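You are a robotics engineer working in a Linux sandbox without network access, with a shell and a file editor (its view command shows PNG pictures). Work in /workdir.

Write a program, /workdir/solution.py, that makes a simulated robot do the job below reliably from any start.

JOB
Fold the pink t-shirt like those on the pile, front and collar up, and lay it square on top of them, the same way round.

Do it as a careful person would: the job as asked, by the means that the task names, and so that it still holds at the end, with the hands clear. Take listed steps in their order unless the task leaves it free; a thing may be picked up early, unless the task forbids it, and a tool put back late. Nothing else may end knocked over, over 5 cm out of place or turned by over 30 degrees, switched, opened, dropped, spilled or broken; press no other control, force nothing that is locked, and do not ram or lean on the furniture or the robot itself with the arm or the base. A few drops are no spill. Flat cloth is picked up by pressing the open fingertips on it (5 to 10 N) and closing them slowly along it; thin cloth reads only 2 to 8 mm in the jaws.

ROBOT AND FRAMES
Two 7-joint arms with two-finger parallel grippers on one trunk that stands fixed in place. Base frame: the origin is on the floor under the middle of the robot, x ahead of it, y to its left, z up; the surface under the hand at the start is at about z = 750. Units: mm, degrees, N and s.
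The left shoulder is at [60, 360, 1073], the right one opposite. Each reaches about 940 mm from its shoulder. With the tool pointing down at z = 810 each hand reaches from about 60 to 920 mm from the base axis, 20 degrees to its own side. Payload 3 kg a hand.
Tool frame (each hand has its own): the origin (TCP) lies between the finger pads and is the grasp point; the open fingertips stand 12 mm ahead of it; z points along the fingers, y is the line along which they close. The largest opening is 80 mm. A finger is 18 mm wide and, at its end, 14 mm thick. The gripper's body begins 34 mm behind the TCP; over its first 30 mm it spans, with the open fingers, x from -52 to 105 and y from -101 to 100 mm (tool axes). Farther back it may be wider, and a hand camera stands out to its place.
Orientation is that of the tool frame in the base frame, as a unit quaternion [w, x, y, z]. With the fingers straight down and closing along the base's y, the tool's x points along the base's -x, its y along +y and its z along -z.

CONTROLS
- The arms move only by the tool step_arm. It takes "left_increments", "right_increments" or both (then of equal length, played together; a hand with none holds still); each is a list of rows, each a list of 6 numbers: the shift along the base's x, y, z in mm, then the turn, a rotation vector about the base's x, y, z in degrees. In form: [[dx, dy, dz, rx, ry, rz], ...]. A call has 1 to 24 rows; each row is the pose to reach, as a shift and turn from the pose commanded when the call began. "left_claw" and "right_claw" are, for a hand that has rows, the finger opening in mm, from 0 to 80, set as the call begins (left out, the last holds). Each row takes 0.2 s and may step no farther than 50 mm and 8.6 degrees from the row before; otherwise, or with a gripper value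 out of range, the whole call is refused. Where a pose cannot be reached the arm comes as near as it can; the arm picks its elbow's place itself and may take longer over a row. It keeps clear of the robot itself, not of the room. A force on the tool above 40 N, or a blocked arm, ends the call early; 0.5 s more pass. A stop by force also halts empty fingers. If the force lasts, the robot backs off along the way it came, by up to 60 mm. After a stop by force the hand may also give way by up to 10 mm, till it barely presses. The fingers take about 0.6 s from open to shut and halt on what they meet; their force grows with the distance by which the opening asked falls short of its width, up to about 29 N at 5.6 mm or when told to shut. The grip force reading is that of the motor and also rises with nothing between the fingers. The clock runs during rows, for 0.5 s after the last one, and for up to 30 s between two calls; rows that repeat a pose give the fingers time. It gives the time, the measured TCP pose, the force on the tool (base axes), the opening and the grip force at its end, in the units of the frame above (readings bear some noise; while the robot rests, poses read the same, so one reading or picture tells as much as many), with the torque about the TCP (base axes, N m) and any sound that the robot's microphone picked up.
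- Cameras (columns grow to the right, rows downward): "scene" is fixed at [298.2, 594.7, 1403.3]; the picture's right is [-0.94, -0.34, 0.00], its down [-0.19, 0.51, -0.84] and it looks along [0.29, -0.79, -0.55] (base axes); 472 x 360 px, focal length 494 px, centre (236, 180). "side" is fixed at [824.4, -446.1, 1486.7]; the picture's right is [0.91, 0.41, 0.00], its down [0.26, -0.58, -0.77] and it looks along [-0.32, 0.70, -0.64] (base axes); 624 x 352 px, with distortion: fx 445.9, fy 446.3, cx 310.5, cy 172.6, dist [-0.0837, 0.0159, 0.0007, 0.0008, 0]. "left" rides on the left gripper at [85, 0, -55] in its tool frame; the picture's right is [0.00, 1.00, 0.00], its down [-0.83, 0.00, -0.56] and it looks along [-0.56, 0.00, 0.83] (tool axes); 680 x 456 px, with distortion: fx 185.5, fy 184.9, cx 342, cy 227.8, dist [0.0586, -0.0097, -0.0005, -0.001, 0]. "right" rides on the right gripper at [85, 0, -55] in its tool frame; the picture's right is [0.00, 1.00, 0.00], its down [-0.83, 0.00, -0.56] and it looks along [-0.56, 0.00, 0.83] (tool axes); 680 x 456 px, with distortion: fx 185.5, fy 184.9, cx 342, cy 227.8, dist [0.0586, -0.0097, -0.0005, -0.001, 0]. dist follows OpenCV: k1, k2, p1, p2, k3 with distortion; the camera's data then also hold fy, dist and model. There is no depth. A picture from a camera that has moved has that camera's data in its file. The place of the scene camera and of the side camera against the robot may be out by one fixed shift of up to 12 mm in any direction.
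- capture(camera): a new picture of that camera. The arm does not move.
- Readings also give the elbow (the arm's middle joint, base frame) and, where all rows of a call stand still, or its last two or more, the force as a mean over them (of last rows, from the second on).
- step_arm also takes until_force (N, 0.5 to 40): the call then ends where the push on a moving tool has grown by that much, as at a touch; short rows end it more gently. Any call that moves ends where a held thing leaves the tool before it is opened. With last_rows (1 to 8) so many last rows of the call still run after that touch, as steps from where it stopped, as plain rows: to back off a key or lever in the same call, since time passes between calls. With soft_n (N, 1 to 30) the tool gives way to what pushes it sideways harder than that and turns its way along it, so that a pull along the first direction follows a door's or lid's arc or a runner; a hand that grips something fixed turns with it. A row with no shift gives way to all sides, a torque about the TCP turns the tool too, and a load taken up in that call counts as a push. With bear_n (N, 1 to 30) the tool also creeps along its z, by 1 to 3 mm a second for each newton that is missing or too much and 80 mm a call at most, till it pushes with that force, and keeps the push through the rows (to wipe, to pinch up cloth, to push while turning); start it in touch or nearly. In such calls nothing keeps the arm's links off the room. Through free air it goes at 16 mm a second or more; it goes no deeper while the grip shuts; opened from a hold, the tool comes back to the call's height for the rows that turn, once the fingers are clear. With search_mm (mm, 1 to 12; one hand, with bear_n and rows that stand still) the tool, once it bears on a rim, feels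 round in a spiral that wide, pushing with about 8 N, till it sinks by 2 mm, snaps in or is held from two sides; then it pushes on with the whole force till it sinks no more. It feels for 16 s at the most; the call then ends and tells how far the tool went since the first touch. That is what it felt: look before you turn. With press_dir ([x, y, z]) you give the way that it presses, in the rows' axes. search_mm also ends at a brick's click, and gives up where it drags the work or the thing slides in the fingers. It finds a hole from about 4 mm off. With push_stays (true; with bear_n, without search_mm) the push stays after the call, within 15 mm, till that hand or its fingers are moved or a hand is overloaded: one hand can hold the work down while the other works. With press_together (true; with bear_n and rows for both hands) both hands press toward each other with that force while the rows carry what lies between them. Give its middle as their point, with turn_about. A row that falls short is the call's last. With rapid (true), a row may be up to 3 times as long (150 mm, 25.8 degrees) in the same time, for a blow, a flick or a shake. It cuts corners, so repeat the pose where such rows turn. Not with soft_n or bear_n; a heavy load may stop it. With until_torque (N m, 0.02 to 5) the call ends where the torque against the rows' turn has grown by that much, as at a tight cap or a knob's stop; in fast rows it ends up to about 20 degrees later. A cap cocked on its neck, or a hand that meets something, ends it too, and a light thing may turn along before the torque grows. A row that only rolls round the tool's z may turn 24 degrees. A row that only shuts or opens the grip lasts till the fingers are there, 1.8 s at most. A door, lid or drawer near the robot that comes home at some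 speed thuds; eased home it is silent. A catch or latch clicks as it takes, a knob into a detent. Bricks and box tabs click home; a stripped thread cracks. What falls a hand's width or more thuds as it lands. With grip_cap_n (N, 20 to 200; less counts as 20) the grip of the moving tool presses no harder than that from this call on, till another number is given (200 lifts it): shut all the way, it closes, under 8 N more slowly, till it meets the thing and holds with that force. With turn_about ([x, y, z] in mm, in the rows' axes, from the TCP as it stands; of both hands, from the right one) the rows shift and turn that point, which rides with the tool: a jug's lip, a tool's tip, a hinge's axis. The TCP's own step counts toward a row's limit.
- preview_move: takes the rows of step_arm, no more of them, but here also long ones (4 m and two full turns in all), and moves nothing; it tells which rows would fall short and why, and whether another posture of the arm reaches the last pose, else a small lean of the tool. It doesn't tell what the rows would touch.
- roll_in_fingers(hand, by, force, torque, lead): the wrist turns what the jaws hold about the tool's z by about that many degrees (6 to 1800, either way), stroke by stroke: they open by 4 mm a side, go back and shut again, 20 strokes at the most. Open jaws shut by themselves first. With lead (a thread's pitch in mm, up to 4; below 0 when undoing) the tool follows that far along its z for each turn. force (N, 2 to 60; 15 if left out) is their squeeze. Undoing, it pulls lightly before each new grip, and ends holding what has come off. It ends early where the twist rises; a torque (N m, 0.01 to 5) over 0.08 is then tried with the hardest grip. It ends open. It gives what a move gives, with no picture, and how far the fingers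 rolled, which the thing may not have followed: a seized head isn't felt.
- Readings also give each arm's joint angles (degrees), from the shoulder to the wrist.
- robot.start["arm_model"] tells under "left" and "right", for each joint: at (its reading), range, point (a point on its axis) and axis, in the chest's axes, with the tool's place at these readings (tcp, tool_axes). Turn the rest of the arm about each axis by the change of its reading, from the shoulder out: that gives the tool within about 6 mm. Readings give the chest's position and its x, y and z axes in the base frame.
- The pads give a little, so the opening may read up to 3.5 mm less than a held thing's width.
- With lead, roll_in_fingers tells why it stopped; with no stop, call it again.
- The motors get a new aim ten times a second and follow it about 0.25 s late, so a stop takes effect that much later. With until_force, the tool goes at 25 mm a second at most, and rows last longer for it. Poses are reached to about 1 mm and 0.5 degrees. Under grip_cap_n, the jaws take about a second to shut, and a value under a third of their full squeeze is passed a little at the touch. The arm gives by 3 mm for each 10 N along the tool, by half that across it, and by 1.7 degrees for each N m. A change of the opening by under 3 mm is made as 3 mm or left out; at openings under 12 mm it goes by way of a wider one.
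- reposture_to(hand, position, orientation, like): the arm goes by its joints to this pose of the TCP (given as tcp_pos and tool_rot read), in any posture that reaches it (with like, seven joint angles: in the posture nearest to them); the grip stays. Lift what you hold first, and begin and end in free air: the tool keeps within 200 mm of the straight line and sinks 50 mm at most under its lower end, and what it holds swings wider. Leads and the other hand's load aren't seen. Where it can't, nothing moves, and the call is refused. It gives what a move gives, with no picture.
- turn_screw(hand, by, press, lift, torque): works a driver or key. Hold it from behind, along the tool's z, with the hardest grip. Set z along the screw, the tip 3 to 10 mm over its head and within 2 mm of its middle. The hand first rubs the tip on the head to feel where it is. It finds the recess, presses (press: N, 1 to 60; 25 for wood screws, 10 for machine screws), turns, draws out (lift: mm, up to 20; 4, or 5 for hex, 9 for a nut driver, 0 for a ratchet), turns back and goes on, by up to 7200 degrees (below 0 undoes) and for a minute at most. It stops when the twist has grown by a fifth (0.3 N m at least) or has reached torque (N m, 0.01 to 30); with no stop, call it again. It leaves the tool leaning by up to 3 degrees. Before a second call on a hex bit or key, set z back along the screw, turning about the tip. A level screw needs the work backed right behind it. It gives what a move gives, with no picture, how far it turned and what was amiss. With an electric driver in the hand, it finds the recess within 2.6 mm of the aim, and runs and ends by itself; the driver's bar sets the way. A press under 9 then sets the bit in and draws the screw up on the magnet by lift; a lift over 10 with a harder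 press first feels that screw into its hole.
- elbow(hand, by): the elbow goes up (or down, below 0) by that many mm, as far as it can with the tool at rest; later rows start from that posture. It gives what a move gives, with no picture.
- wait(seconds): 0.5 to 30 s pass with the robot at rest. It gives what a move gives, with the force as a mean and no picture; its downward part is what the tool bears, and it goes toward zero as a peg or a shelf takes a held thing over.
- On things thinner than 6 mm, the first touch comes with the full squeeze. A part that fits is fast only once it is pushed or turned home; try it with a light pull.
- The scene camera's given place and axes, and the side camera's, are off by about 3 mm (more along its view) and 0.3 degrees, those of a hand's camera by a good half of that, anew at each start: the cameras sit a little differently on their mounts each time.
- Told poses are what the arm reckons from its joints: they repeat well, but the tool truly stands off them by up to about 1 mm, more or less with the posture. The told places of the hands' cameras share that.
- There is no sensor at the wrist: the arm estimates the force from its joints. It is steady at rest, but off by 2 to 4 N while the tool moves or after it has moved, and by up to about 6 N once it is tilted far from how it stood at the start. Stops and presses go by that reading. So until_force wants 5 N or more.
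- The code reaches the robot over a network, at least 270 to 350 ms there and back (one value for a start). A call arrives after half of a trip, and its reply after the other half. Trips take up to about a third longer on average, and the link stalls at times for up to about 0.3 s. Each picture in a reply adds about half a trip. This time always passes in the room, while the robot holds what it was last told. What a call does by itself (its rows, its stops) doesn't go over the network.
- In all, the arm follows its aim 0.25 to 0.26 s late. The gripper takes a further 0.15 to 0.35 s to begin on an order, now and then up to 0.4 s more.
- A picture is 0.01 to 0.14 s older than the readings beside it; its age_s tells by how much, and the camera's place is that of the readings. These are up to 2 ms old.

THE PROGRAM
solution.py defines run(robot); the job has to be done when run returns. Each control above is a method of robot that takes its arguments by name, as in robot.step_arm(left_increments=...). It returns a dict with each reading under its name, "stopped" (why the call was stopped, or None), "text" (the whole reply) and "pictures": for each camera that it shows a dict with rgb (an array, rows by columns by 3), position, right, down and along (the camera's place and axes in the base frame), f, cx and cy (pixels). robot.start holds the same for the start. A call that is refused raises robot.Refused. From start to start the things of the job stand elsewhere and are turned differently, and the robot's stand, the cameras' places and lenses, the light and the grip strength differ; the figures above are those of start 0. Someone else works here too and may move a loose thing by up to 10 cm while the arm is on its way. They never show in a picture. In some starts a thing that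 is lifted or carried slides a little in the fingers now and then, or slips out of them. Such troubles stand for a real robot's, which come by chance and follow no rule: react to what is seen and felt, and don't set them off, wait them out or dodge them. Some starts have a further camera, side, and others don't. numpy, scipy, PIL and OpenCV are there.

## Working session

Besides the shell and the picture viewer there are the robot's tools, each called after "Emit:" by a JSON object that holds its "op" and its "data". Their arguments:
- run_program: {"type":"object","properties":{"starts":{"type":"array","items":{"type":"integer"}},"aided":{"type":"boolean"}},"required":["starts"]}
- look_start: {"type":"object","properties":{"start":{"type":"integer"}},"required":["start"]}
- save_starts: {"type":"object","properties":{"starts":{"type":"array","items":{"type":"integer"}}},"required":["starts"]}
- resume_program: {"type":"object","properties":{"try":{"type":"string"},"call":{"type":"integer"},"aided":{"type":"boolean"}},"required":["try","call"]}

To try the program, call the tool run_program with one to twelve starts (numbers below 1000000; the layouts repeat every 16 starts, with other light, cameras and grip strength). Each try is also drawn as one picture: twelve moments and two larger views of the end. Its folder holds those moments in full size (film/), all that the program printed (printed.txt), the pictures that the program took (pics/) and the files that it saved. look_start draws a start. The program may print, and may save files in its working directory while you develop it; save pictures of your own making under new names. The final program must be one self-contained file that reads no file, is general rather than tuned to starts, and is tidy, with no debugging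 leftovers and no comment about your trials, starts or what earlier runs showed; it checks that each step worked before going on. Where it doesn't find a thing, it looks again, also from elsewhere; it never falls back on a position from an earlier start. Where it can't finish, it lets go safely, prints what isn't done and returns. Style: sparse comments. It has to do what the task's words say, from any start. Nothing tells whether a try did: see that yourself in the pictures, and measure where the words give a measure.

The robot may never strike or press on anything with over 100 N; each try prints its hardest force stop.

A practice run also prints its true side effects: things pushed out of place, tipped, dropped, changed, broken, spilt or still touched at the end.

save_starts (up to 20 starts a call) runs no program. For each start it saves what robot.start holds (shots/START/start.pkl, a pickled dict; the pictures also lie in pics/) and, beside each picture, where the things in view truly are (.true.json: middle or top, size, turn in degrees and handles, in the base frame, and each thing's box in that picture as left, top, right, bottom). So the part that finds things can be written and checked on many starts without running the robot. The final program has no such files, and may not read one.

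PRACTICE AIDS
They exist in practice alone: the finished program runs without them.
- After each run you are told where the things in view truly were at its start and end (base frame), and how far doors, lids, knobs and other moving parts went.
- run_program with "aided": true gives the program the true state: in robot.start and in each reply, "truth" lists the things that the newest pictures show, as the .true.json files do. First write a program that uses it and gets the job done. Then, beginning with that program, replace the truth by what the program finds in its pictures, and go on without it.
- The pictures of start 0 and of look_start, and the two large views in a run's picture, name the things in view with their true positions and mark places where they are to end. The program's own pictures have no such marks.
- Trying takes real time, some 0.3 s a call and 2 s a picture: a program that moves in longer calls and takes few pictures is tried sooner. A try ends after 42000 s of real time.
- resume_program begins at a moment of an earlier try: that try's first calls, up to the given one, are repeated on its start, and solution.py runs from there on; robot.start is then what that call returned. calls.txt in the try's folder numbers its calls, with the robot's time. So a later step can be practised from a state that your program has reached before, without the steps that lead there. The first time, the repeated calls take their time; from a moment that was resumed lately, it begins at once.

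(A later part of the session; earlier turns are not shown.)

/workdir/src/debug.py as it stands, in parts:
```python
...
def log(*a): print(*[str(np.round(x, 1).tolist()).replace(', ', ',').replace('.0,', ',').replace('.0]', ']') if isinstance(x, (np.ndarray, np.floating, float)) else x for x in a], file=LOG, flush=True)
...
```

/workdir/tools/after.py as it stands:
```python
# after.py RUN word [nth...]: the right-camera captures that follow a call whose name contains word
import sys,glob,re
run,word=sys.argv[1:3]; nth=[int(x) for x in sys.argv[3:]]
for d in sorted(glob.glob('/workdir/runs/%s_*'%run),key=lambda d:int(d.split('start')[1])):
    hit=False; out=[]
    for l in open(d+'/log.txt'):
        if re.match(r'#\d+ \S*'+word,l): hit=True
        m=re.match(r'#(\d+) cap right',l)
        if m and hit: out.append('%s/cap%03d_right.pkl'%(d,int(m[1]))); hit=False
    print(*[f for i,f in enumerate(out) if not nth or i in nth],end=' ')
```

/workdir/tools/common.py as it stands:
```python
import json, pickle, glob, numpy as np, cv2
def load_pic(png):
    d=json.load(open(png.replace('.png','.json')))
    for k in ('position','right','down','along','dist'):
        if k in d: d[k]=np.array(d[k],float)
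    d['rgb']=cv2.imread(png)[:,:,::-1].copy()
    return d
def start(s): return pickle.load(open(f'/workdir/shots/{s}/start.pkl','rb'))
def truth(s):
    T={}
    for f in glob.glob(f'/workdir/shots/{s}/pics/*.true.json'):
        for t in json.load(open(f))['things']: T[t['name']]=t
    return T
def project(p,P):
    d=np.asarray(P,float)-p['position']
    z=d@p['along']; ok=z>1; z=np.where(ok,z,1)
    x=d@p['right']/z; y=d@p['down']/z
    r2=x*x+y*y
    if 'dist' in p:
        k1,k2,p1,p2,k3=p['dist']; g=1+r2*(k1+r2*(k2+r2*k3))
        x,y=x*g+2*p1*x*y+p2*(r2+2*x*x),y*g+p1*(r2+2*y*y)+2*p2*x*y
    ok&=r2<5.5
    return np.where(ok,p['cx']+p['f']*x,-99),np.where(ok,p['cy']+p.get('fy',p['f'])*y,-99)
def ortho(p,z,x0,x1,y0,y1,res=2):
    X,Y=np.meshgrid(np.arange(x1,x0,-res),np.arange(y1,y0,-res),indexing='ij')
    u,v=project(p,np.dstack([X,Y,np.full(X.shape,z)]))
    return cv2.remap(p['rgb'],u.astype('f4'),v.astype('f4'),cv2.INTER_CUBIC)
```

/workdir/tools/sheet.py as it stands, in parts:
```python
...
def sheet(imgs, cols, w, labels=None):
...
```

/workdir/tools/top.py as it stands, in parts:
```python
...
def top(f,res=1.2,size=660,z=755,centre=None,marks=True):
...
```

View /workdir/runs/015_start96/film.png

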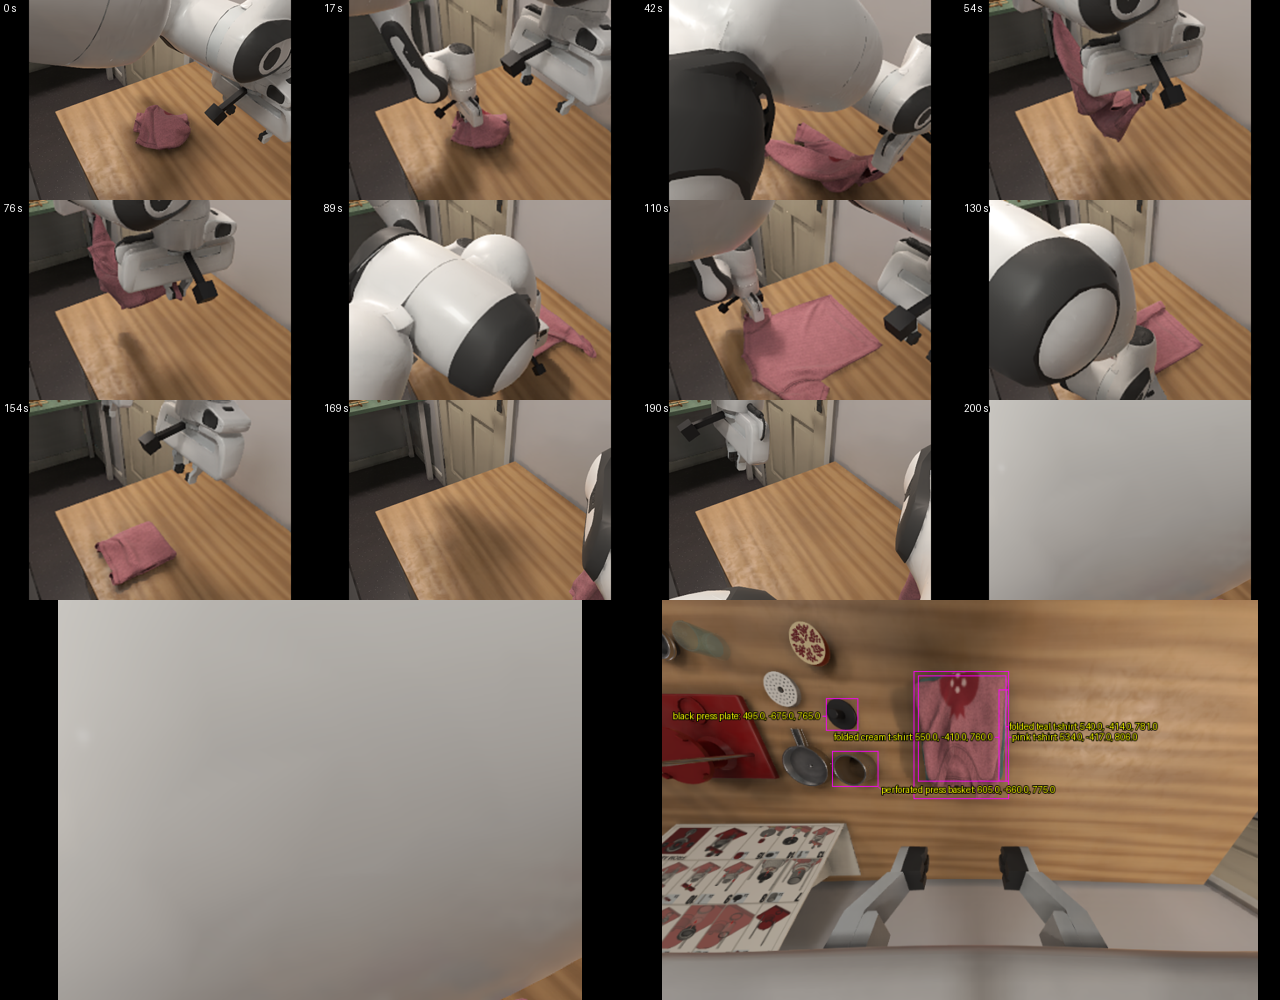

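```bash
cd /workdir && cat > tools/topz.py <<'E'
# topz.py cols width size z files...
import sys; sys.path.insert(0,'/workdir/tools')
from top import *
cols,w,size,z=map(int,sys.argv[1:5]); fs=sys.argv[5:]
cv2.imwrite('/workdir/v/a.png',sheet([top(f,size/w,size,z) for f in fs],cols,w,[f.split('start')[-1][:-4] for f in fs]))
E
for s in 96 97 98 101 102 103 105 106 107 108 109 111; do echo "== $s $(grep VARIANT runs/015_start$s/log.txt)"; grep -E "SLAB|PILE|MISHAP" runs/015_start$s/log.txt | cut -c1-150; done; python tools/topz.py 4 400 360 812 $(python tools/after.py 015 '#*stack')
```

```text
== 96 VARIANT fold both False hemfirst False quick True same False 10.0 140.0 (14, 14, 0, 34) (22, 0, 0, 38) (13, 22, 0, 42) (20, 0, 54) 40.0
  PILE [535.6,-413] angle 1.3 LxW 211.0 175.7
  SLAB [584.5,2.4] angle 177.5 LxW 423.0 176.1 over 10.2 fill 96.5
  SLAB [474.6,8.1] angle 178.0 LxW 213.6 174.1 over 9.6 fill 99.4
  PILE [534.9,-414.2] angle 2.5 LxW 210.6 175.1
  SLAB [507.9,-407.6] angle 9.1 LxW 213.3 177.6 over 8.0 fill 99.7
  SLAB [544.6,-415.5] angle 0.9 LxW 224.2 166.0 over 12.0 fill 98.3
== 97 VARIANT shoulders both False hemfirst False quick True same False 10.0 140.0 (12, 12, 45, 40) (16, 0, 0, 38) (13, 14, 0, 44) (10, 0, 44) 40.0
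  PILE [636.4,-413] angle 1.3 LxW 209.5 175.7
  SLAB [611,6] angle 180.0 LxW 412.4 160.3 over 14.8 fill 98.3
  SLAB [513,5] angle 180.0 LxW 208.2 170.8 over 10.9 fill 98.0
  PILE [636.3,-412.2] angle 1.3 LxW 209.5 173.9
  SLAB [639,-404.7] angle 5.7 LxW 209.9 180.7 over 10.2 fill 97.6
  SLAB [654.2,-409.1] angle -2.4 LxW 218.7 177.4 over 9.4 fill 95.1
== 98 VARIANT stroke both False hemfirst True quick True same False 22.0 140.0 (20, 14, 0, 38) (22, 0, 0, 38) (18, 28, 0, 48) (14, 90, 50) 40.0
  PILE [534.2,-666.5] angle 1.3 LxW 209.7 174.0
  MISHAP stopped in row 1 (right hand): the force on the tool passed its limit at 54 N (the readings are from after the stop); the commanded pose is n
  MISHAP stopped in row 1 (right hand): the force on the tool passed its limit at 58 N (the readings are from after the stop); the commanded pose is n
  SLAB [571.7,-187.5] angle 197.3 LxW 394.0 179.2 over 16.8 fill 96.1
  SLAB [479.9,-218.1] angle 194.5 LxW 199.9 187.7 over 13.0 fill 92.5
  PILE [534.2,-666.2] angle 1.3 LxW 209.6 173.7
== 101 VARIANT shoulders both False hemfirst False quick False same False 22.0 110.0 (14, 14, 0, 34) (17, 0, 85, 42) (18, 28, 0, 48) (20, 0, 54) 0.0
  PILE [537.2,-715.2] angle 1.3 LxW 207.7 171.9
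  SLAB [551.6,-241.3] angle 208.1 LxW 383.2 142.7 over 17.1 fill 91.6
  SLAB [461.2,-286.1] angle 208.3 LxW 196.0 143.1 over 11.8 fill 93.2
  PILE [536.4,-716.2] angle 2.5 LxW 207.4 171.3
  SLAB [539,-718.3] angle -5.2 LxW 205.1 160.3 over 13.6 fill 84.2
  SLAB [545,-723.6] angle 11.0 LxW 218.2 175.3 over 17.0 fill 86.2
== 102 VARIANT shoulders both False hemfirst True quick True same True 10.0 140.0 (12, 12, 45, 40) (16, 0, 0, 38) (13, 22, 0, 42) (14, 0, 70) 0.0
  PILE [585.2,-614.3] angle 1.3 LxW 207.7 173.8
  MISHAP the cloth slipped out
== 103 VARIANT shoulders both True hemfirst False quick True same False 10.0 140.0 (14, 14, 0, 34) (17, 0, 85, 42) (13, 22, 0, 42) (20, 0, 54) 0.0
  PILE [538.2,-616] angle 1.3 LxW 209.8 173.9
  SLAB [545.4,-132.1] angle 322.4 LxW 409.9 175.3 over 24.7 fill 74.8
  MISHAP the fingers closed on nothing
== 105 VARIANT fold both False hemfirst False quick True same False 10.0 140.0 (20, 14, 0, 38) (22, 0, 0, 38) (13, 14, 0, 44) (10, 0, 44) 0.0
  PILE [584.6,-667.1] angle 1.3 LxW 209.0 172.2
  SLAB [598.1,-192.8] angle 203.6 LxW 405.5 162.6 over 16.6 fill 98.6
  SLAB [500.2,-231.6] angle 200.9 LxW 212.6 169.2 over 12.8 fill 95.3
  PILE [584.7,-666.3] angle 1.3 LxW 208.8 173.5
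  SLAB [589.2,-677.6] angle -2.8 LxW 210.3 169.4 over 7.3 fill 95.8
  SLAB [591.2,-679.6] angle -9.2 LxW 211.7 164.2 over 14.1 fill 97.7
== 106 VARIANT fold both True hemfirst False quick True same False 22.0 140.0 (12, 12, 45, 40) (22, 0, 0, 38) (13, 14, 0, 44) (14, 0, 70) 0.0
  PILE [484.4,-616.8] angle 1.3 LxW 209.4 172.2
  SLAB [504.7,-118.8] angle 218.5 LxW 413.1 149.2 over 16.6 fill 82.7
  MISHAP the fingers closed on nothing
== 107 VARIANT shoulders both False hemfirst False quick False same True 22.0 160.0 (20, 14, 0, 38) (16, 0, 0, 38) (18, 28, 0, 48) (10, 0, 44) 0.0
  PILE [487.2,-614.3] angle 1.3 LxW 207.7 173.6
  SLAB [565.1,-152.6] angle 205.6 LxW 412.5 154.4 over 12.2 fill 96.9
  SLAB [482.6,-204.9] angle 203.2 LxW 183.3 161.8 over 12.5 fill 97.7
  PILE [487.2,-614.1] angle 1.3 LxW 207.8 173.8
  SLAB [500,-622] angle 0.0 LxW 193.7 160.3 over 15.8 fill 98.3
  SLAB [500.5,-628.8] angle -6.6 LxW 196.5 166.0 over 25.5 fill 98.8
== 108 VARIANT stroke both False hemfirst False quick True same True 22.0 140.0 (14, 14, 0, 34) (17, 0, 85, 42) (13, 14, 0, 44) (20, 0, 54) 40.0
  PILE [535,-415] angle 0.0 LxW 210.0 174.0
  SLAB [547.2,17.8] angle 199.8 LxW 384.0 215.2 over 28.8 fill 85.0
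  SLAB [479.8,-8.5] angle 217.7 LxW 203.6 222.1 over 17.5 fill 95.3
  PILE [534.2,-417.2] angle 1.3 LxW 209.6 175.3
  SLAB [544.3,-422.2] angle 4.9 LxW 237.0 201.7 over 16.9 fill 92.2
  SLAB [548.5,-437.2] angle 5.5 LxW 230.5 176.5 over 14.0 fill 92.8
== 109 VARIANT shoulders both False hemfirst True quick False same False 22.0 160.0 (12, 12, 45, 40) (22, 0, 0, 38) (18, 28, 0, 48) (10, 0, 44) 40.0
  PILE [634.3,-615.2] angle 1.3 LxW 205.7 171.8
  MISHAP stopped in row 9 (left hand): the force on the tool passed its limit at 40 N (the readings are from after the stop); the commanded pose is no
  MISHAP stopped in row 1 (left hand): the force on the tool passed its limit at 40 N (the readings are from after the stop); the commanded pose is no
== 111 VARIANT stroke both False hemfirst False quick True same False 10.0 140.0 (20, 14, 0, 38) (22, 0, 0, 38) (13, 22, 0, 42) (14, 90, 50) 40.0
  PILE [638.2,-667.2] angle 1.3 LxW 209.6 175.5
  SLAB [627.5,-166.1] angle 208.2 LxW 419.7 168.0 over 19.0 fill 97.7
  MISHAP the fingers closed on nothing
```

View /workdir/v/a.png

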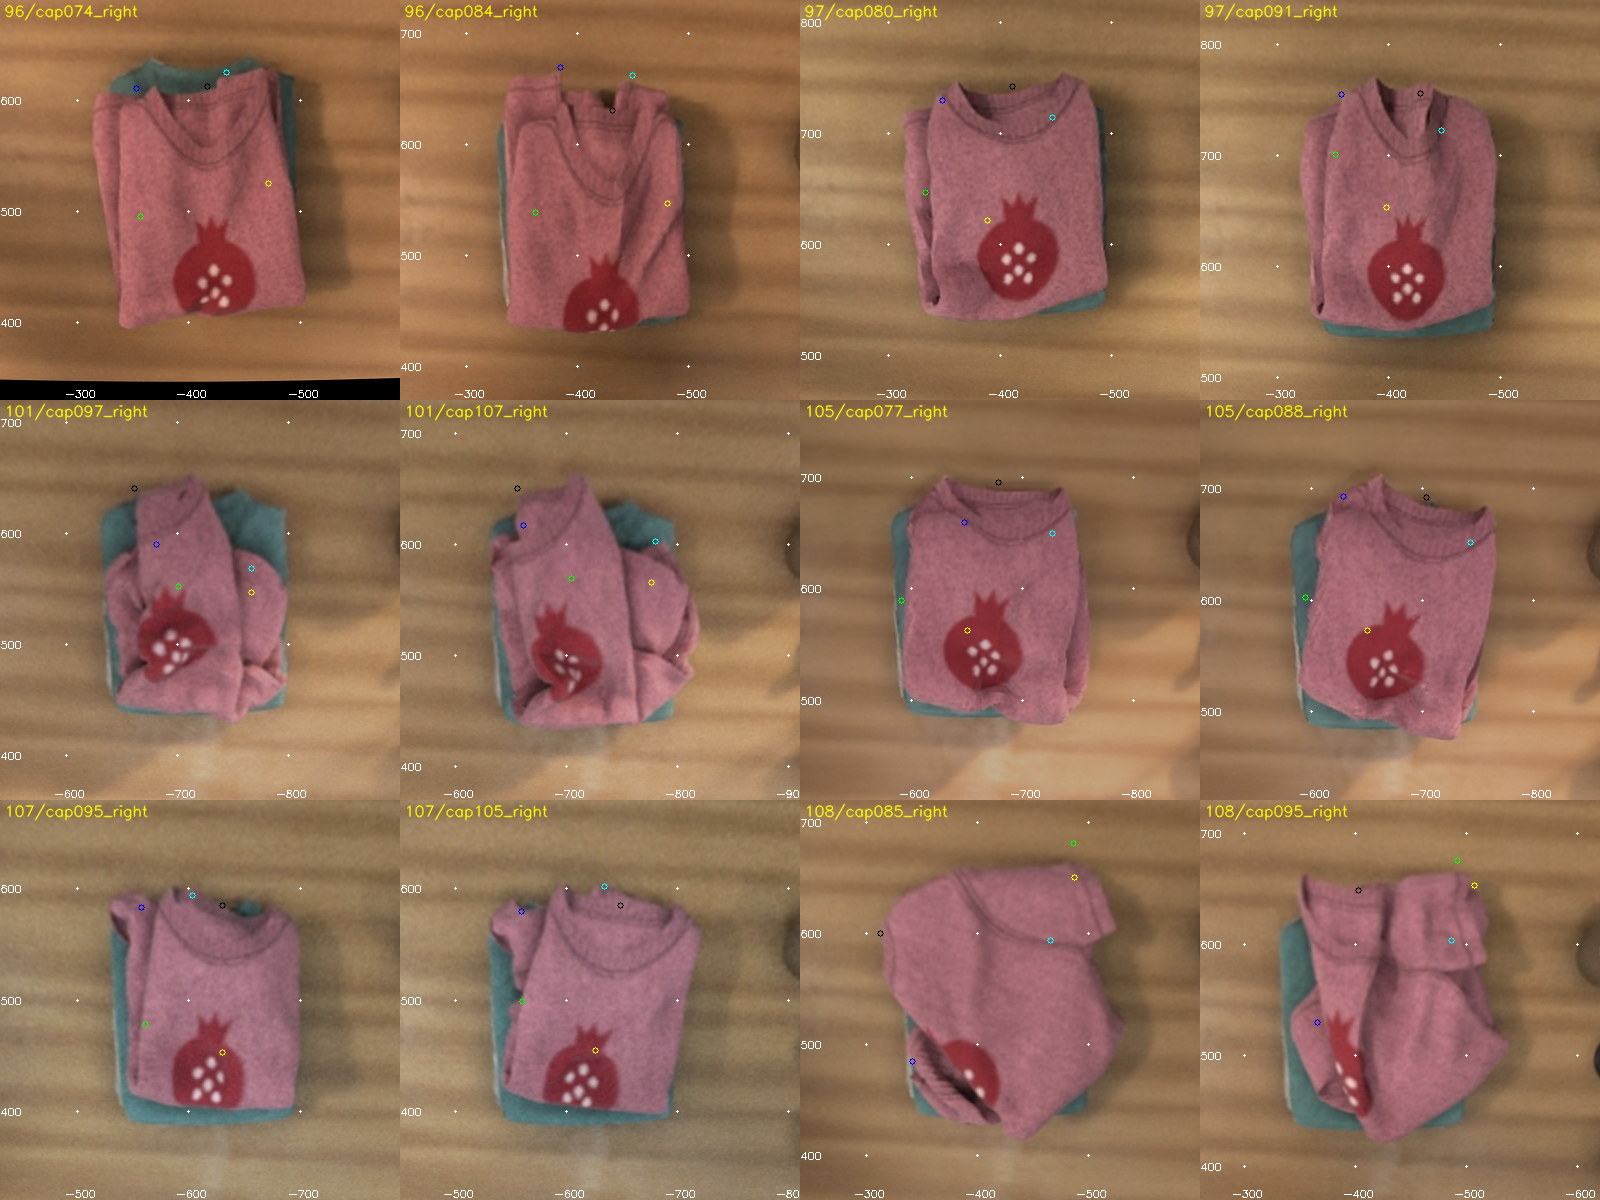

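```bash
cd /workdir && cat > tools/seq.py <<'E'
# seq.py RUN start: one line per look, with the step that led to it
import sys,re
for s in sys.argv[2:]:
    out=[];prev='';t=0
    for l in open('/workdir/runs/%s_start%s/log.txt'%(sys.argv[1],s)):
        m=re.match(r'#(\d+) (\S+) t=([\d.]+)',l)
        if m:
            t=float(m[3])
            if not m[2].startswith('look'): prev=m[2].split('<')[0]
            elif 'stroke' in m[2]: prev='stroke'
        m=re.match(r'#(\d+) cap right',l)
        if m: out.append('%s#%s@%d'%(prev[:7],m[1],t))
        if 'TRUNK' in l: out.append('(T%s)'%l.split()[2])
        if 'front' in l and 'True' in l: out.append('F')
        if 'MISHAP' in l: out.append('!!'+l[9:25])
    print(s,*out)
E
python tools/seq.py 015 96 97 98 101 102 103 105 106 107 108 109 111; python tools/top.py 6 300 $(python tools/after.py 015 'stretch_and_lay')
```

```text
96 #3@2 find_pi#5@5 (T12.7) take_lo#11@24 stretch#26@64 (T19.1) stretch#35@84 (T10.4) lay_out#42@103 (T3.1) fold#48@119 fold#54@136 fold#62@154 find_pi#64@157 stack#74@179 stack#84@198
97 #3@2 find_pi#5@4 (T14.2) take_lo#10@18 stretch#23@52 (T21.1) stretch#31@77 (T5.9) lay_out#39@103 (T3.4) fold#45@115 fold#51@128 fold#58@143 fold#68@165 find_pi#70@171 stack#80@191 stack#91@210
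98 #3@2 find_pi#5@5 (T12.2) take_lo#15@38 stretch#23@57 (T30.6) F stretch#31@82 (T10.6) !!stopped in row 1 press#40@98 (T10.6) !!stopped in row 1 press#47@111 (T10.5) stretch#55@135 (T10.2) lay_out#63@155 (T2.4) stroke#66@162 fold#72@175 fold#79@195 fold#85@211 fold#94@233 find_pi#96@236
101 #3@1 find_pi#5@5 (T14.2) take_lo#15@32 stretch#23@50 (T18.5) stretch#33@74 (T7.8) lay_out#40@97 (T2.6) lay_out#47@118 (T4.2) fold#53@135 fold#59@148 fold#65@163 fold#71@175 fold#84@206 find_pi#86@209 stack#97@231 stack#107@248
102 #3@2 find_pi#5@5 (T12.1) take_lo#14@32 stretch#22@56 (T27.8) stretch#31@78 (T19.4) take_lo#42@113 stretch#51@139 (T21.0) stretch#60@165 (T6.7) F stretch#69@190 (T6.1) F lay_out#77@212 (T10.1) !!the cloth slippe
103 #3@2 find_pi#5@5 (T12.9) take_lo#14@34 stretch#22@56 (T23.0) take_lo#34@93 stretch#42@112 (T21.2) stretch#50@136 (T12.6) lay_out#57@160 (T5.4) F lay_out#64@184 (T2.4) fold#70@206 fold#76@223 !!the fingers clos pinch#87@251 (T30.1)
105 #3@2 find_pi#5@5 (T14.3) take_lo#15@34 stretch#23@56 (T24.4) stretch#31@82 (T3.2) lay_out#38@106 (T3.4) fold#44@119 fold#50@133 fold#56@146 fold#65@168 find_pi#67@171 stack#77@191 stack#88@209
106 #3@1 find_pi#5@4 (T14.2) take_lo#14@35 stretch#22@54 (T7.7) lay_out#30@78 (T2.5) fold#36@98 fold#42@114 !!the fingers clos pinch#53@133 (T11.8) take_lo#63@163 stretch#71@183 (T17.4) F take_lo#80@216 stretch#88@234 (T9.2)
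107 #3@2 find_pi#5@5 (T13.9) take_lo#15@36 stretch#23@58 (T10.1) lay_out#31@80 (T3.1) lay_out#39@98 (T5.3) lay_out#47@120 (T1.4) fold#53@134 fold#59@149 fold#65@161 fold#71@172 fold#83@199 find_pi#85@202 stack#95@221 stack#105@238
108 #3@1 find_pi#5@5 (T14.0) take_lo#10@23 stretch#24@64 (T21.5) stretch#34@92 (T5.8) lay_out#42@116 (T2.9) stroke#45@122 fold#51@136 fold#57@156 fold#63@170 fold#73@189 find_pi#75@192 stack#85@215 stack#95@235
109 #3@2 find_pi#5@5 (T14.4) take_lo#13@32 stretch#21@54 (T18.1) stretch#30@77 (T8.8) stretch#40@97 (T9.0) stretch#49@116 (T8.7) stretch#58@136 (T8.9) !!stopped in row 9 press#62@144 (T8.9) stretch#71@164 (T8.4) take_lo#80@191 stretch#89@209 (T6.1) stretch#98@235 (T10.1) !!stopped in row 1 pinch#104@245 (T9.6)
111 #3@1 find_pi#5@5 (T12.6) take_lo#13@34 stretch#21@57 (T30.2) stretch#30@82 (T10.7) lay_out#37@105 (T3.0) stroke#40@112 fold#46@126 fold#52@139 fold#58@154 !!the fingers clos pinch#69@178 (T5.0) stretch#77@202 (T8.3) F stretch#86@227 (T9.0)
```

View /workdir/v/a.png

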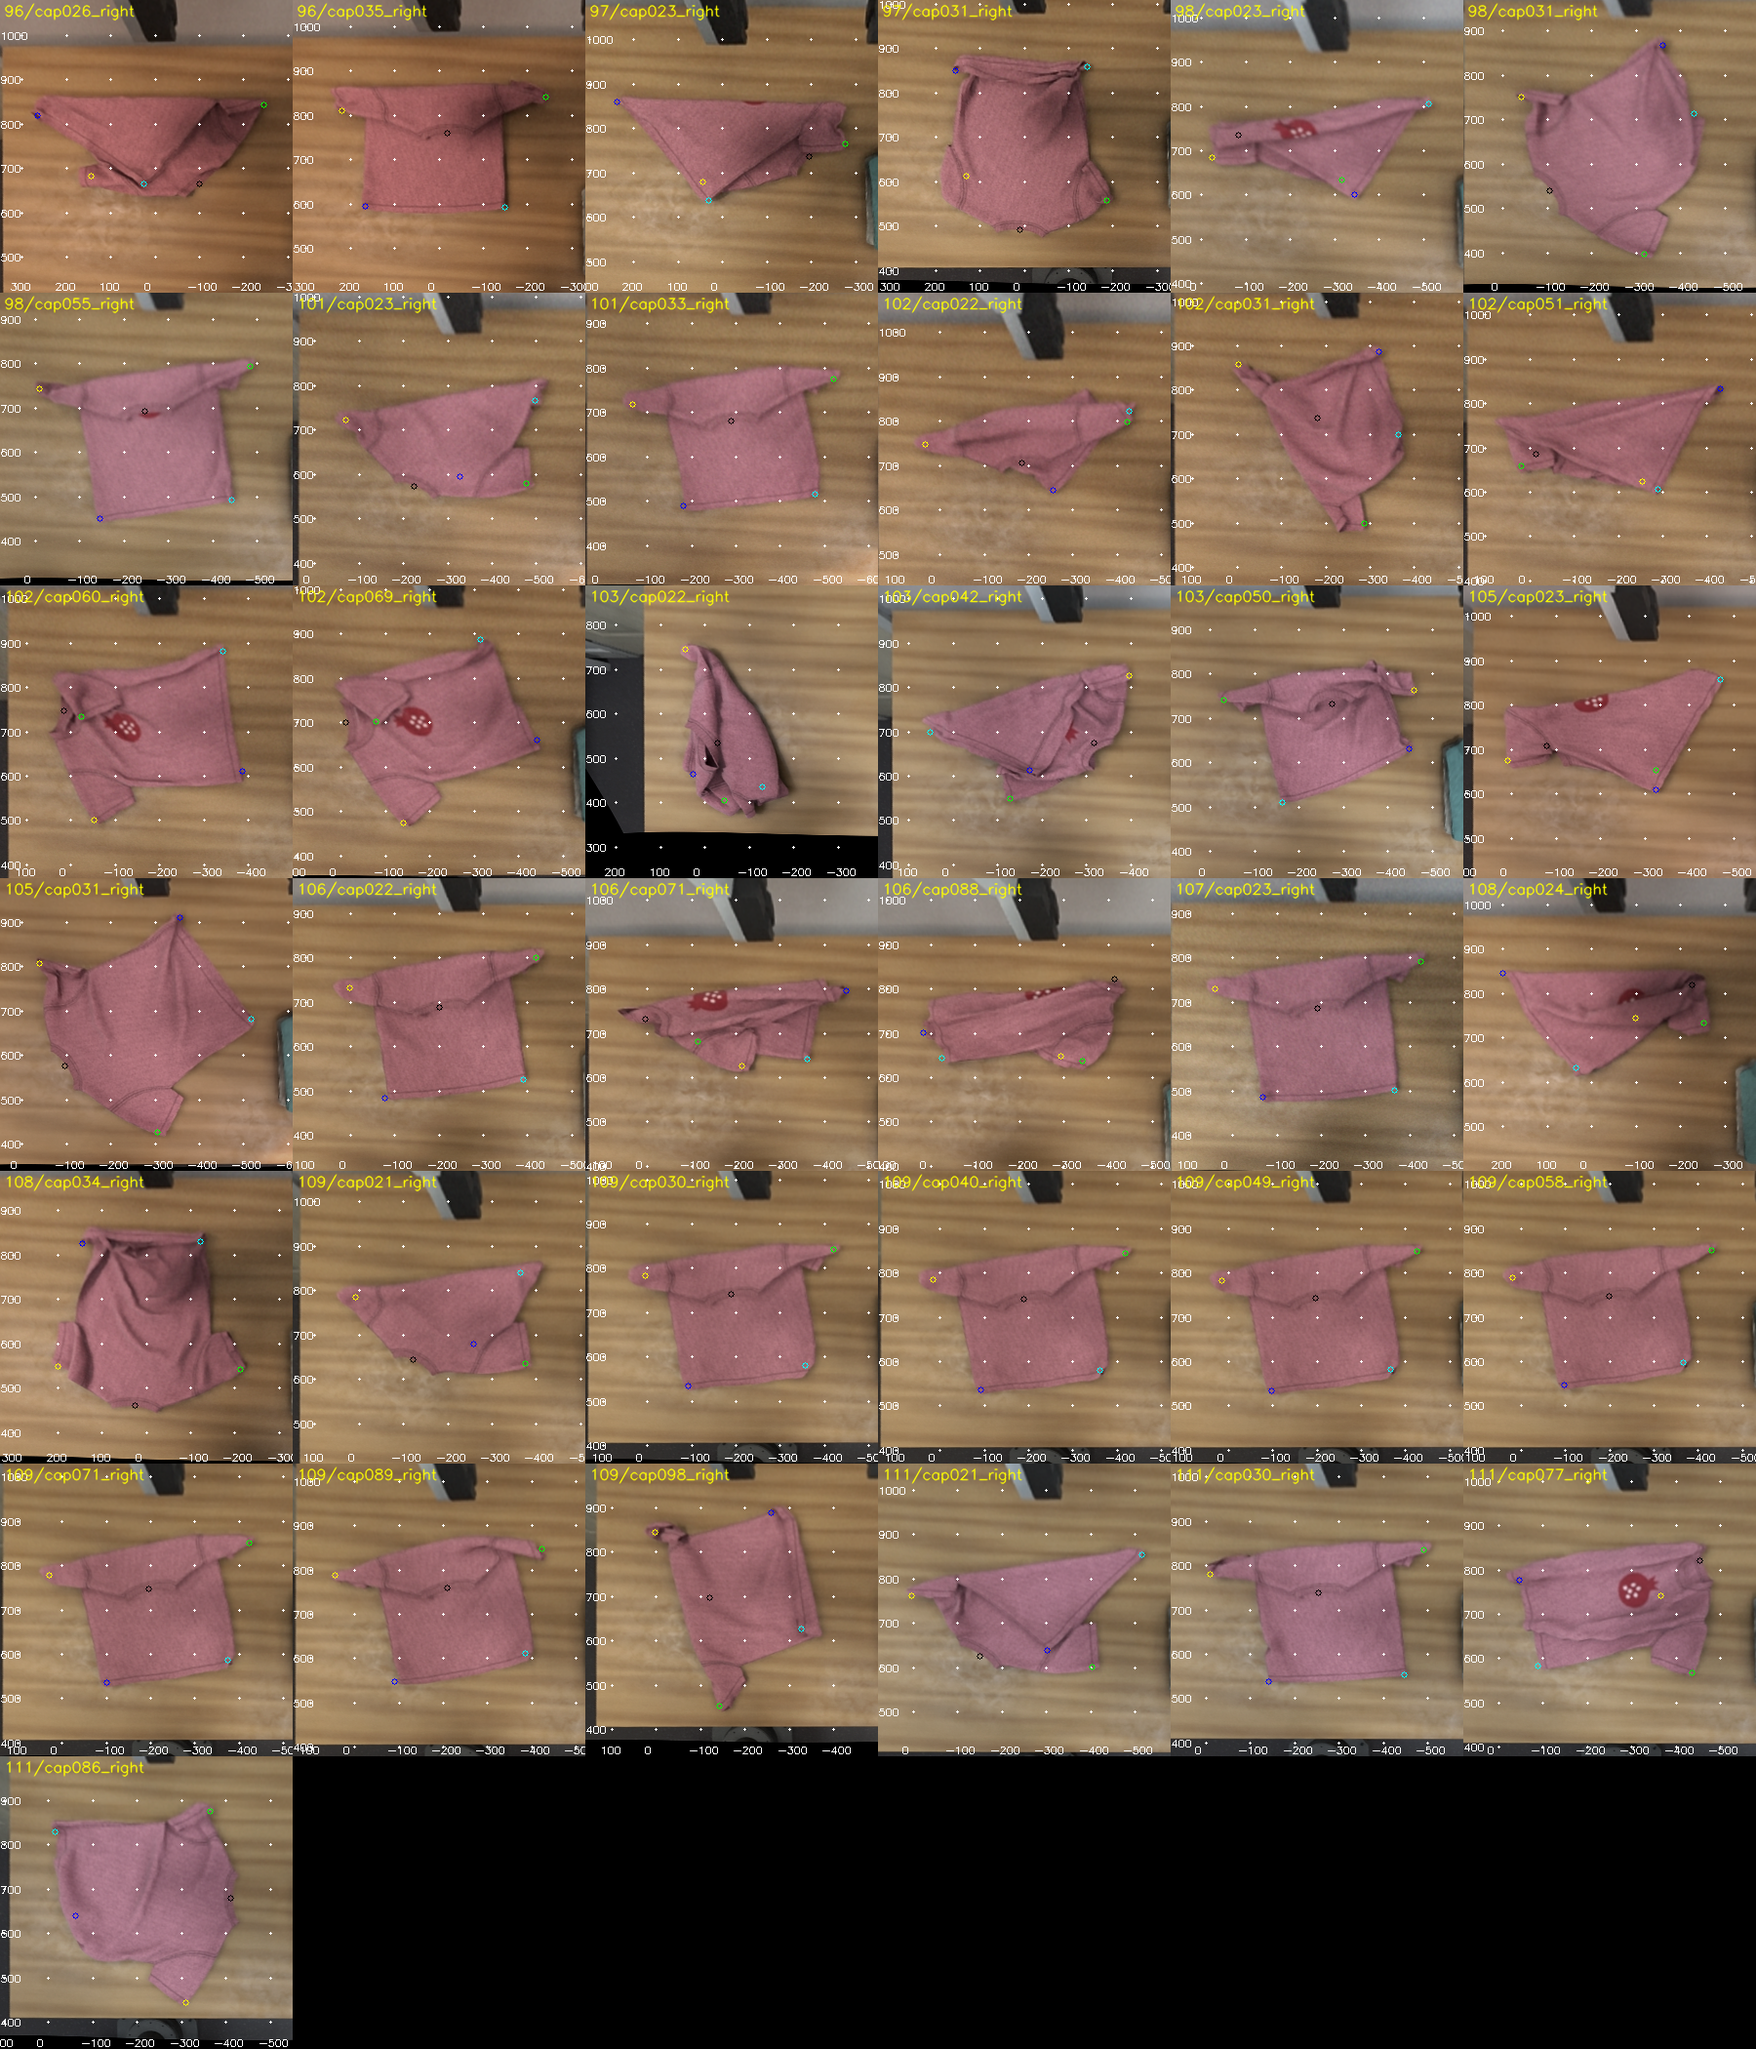

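```bash
cd /workdir && python tools/top.py 5 380 $(python tools/after.py 015 'lay_out') runs/015_start98/cap066_right.pkl runs/015_start108/cap045_right.pkl runs/015_start111/cap040_right.pkl; grep -E "SHIRT|place" runs/015_start109/log.txt | sed -n 5,14p; grep -B3 -A1 MISHAP runs/015_start98/log.txt runs/015_start109/log.txt | cut -c20-230
```

```text
  SHIRT err 4.4 [800.9,-201.1] 157.5 scale [89.8,95.9] crease [213.2,39.8] area 77.8
  place 56.7 [810,-200] 10
  SHIRT err 4.5 [756,-202.1] 8.2 scale [104.2,97.4] crease [-1.3,79.8] area 101.2
  place 56.7 [810,-200] 10
  SHIRT err 4.5 [758.5,-199.6] 8.8 scale [104.2,98.5] crease [359.6,80.8] area 102.3
  place 56.7 [810,-200] 10
  SHIRT err 4.4 [758.6,-204.6] 9.0 scale [104.5,98.9] crease [-0.2,81.9] area 102.8
  place 56.7 [810,-200] 10
  SHIRT err 4.4 [766.2,-204.1] 8.9 scale [102.4,98.6] crease [-1.9,81.1] area 100.2
  SHIRT err 4.4 [766.8,-204.3] 8.8 scale [102.7,98.6] crease [-1.9,80.6] area 100.3
g.txt-#35 press<pinch t=90.9 +1.7 1r 27s l [758,-57,764] f[0,0,5] g41.7 j3=22 | r [405,-325,766] f[0,-1,-2] g41.7 j3=-2 
g.txt-#36 press<pinch t=92.0 +1.1 1r 16s l [758,-57,764] f[1,0,4] g41.7 j3=22 | r [406,-325,765] f[2,-2,3] g41.7 j3=-2 
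g.txt-#37 press<pinch t=93.1 +1.1 1r 20s l [758,-57,764] f[-3,-1,1] g41.7 j3=22 | r [408,-324,764] f[-1,-1,4] g41.7 j3=-1 stopped in row 1 (right hand): the force on the tool passed its limit at 54 N (the readin
g.txt:  MISHAP stopped in row 1 (right hand): the force on the tool passed its limit at 54 N (the readings are from after the stop); the commanded pose is now the me
g.txt-#38 look<let_go t=98.5 +5.4 12r 58s l [637,-95,1162] f[1,1,-2] g45.9 j3=10 | r [639,-455,1161] f[-1,0,-1] g45.6 j3=-25 

g.txt-#42 press<pinch t=104.3 +1.0 1r 20s l [758,-57,765] f[-4,2,6] g42.0 j3=24 | r [406,-324,765] f[-1,1,0] g41.7 j3=-3 
g.txt-#43 press<pinch t=105.4 +1.1 1r 20s l [758,-57,765] f[-3,1,5] g42.0 j3=24 | r [407,-324,764] f[-1,0,2] g41.7 j3=-2 
g.txt-#44 press<pinch t=106.7 +1.3 1r 26s l [758,-57,765] f[-3,2,2] g42.0 j3=24 | r [409,-323,764] f[0,0,9] g41.7 j3=-1 stopped in row 1 (right hand): the force on the tool passed its limit at 58 N (the readings
g.txt:  MISHAP stopped in row 1 (right hand): the force on the tool passed its limit at 58 N (the readings are from after the stop); the commanded pose is now the me
g.txt-#45 look<let_go t=111.3 +4.6 12r 35s l [638,-94,1162] f[-2,1,0] g45.9 j3=9 | r [638,-455,1161] f[-1,-1,-2] g45.6 j3=-25 

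og.txt-  TRUNK err 8.9 [713.2,-213.4] 8.2 scale [76.5,100.3]
og.txt-  front False
og.txt-#59 press<pinch t=140.7 +4.0 9r 22s l [797,19,765] f[1,0,1] g41.5 j3=28 | r [858,-421,764] f[0,2,2] g42.2 j3=14 stopped in row 9 (left hand): the force on the tool passed its limit at 40 N (the readings a
og.txt:  MISHAP stopped in row 9 (left hand): the force on the tool passed its limit at 40 N (the readings are from after the stop); the commanded pose is now the mea
og.txt-#60 look<let_go t=144.4 +3.7 9r 38s l [677,-44,1162] f[1,-1,0] g45.6 j3=14 | r [680,-407,1161] f[-1,0,2] g46.3 j3=3 

og.txt-#99 press<pinch t=239.6 +3.7 7r 14s l [461,-153,763] f[2,-1,-1] g41.5 j3=17 | r [623,-358,765] f[-1,0,8] g42.0 j3=2 
og.txt-#100 press<pinch t=240.6 +1.0 1r 15s l [461,-153,762] f[0,1,5] g41.8 j3=17 | r [623,-358,765] f[-1,1,9] g42.0 j3=2 
og.txt-#101 pinch<spread t=241.8 +1.2 1r 22s l [462,-152,762] f[0,0,2] g10.8 j3=17 | r [624,-357,766] f[0,0,4] g22.1 j3=2 stopped in row 1 (left hand): the force on the tool passed its limit at 40 N (the reading
og.txt:  MISHAP stopped in row 1 (left hand): the force on the tool passed its limit at 40 N (the readings are from after the stop); the commanded pose is now the mea
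og.txt-#102 look<let_go t=245.5 +3.7 7r 31s l [687,7,1163] f[1,0,-1] g46.1 j3=19 | r [689,-354,1161] f[-1,-1,2] g46.3 j3=-3 
```

View /workdir/v/a.png

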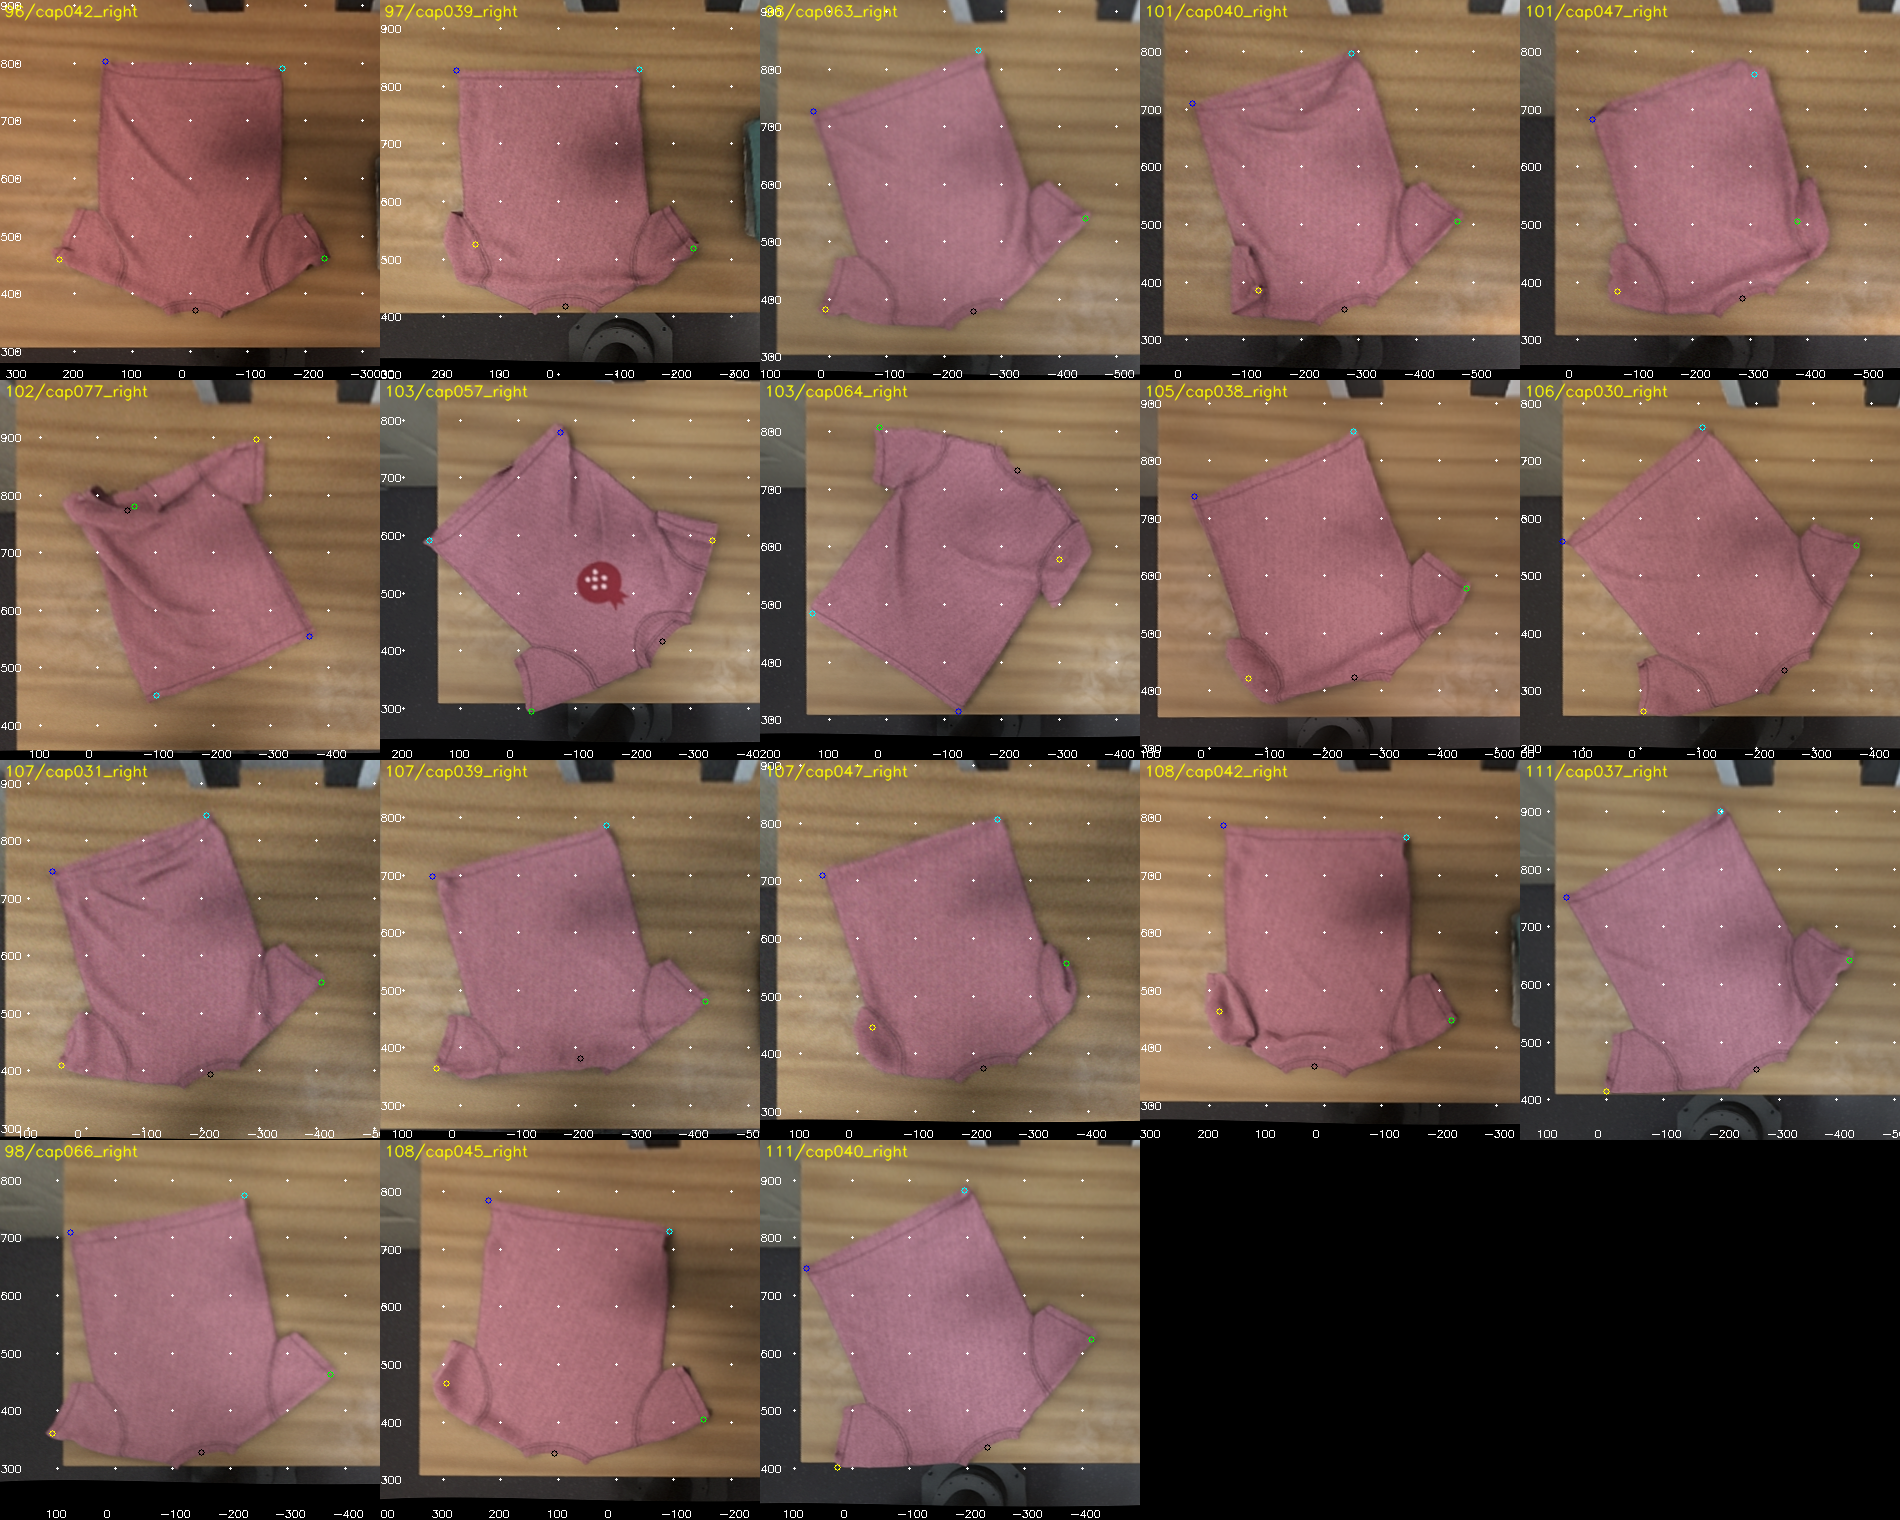

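```bash
cd /workdir && R=runs/015_start; python tools/topz.py 6 310 560 758 ${R}96/cap0{48,54,62}_right.pkl ${R}105/cap0{44,50,56}_right.pkl ${R}97/cap0{45,51,58,68}_right.pkl ${R}105/cap065_right.pkl ${R}96/cap062_right.pkl ${R}98/cap0{72,79,85,94}_right.pkl ${R}103/cap0{70,76}_right.pkl ${R}107/cap0{53,59,65,71,83}_right.pkl ${R}106/cap036_right.pkl ${R}111/cap0{46,52,58,69}_right.pkl ${R}106/cap0{42,53}_right.pkl
```

```text
(no output)
```

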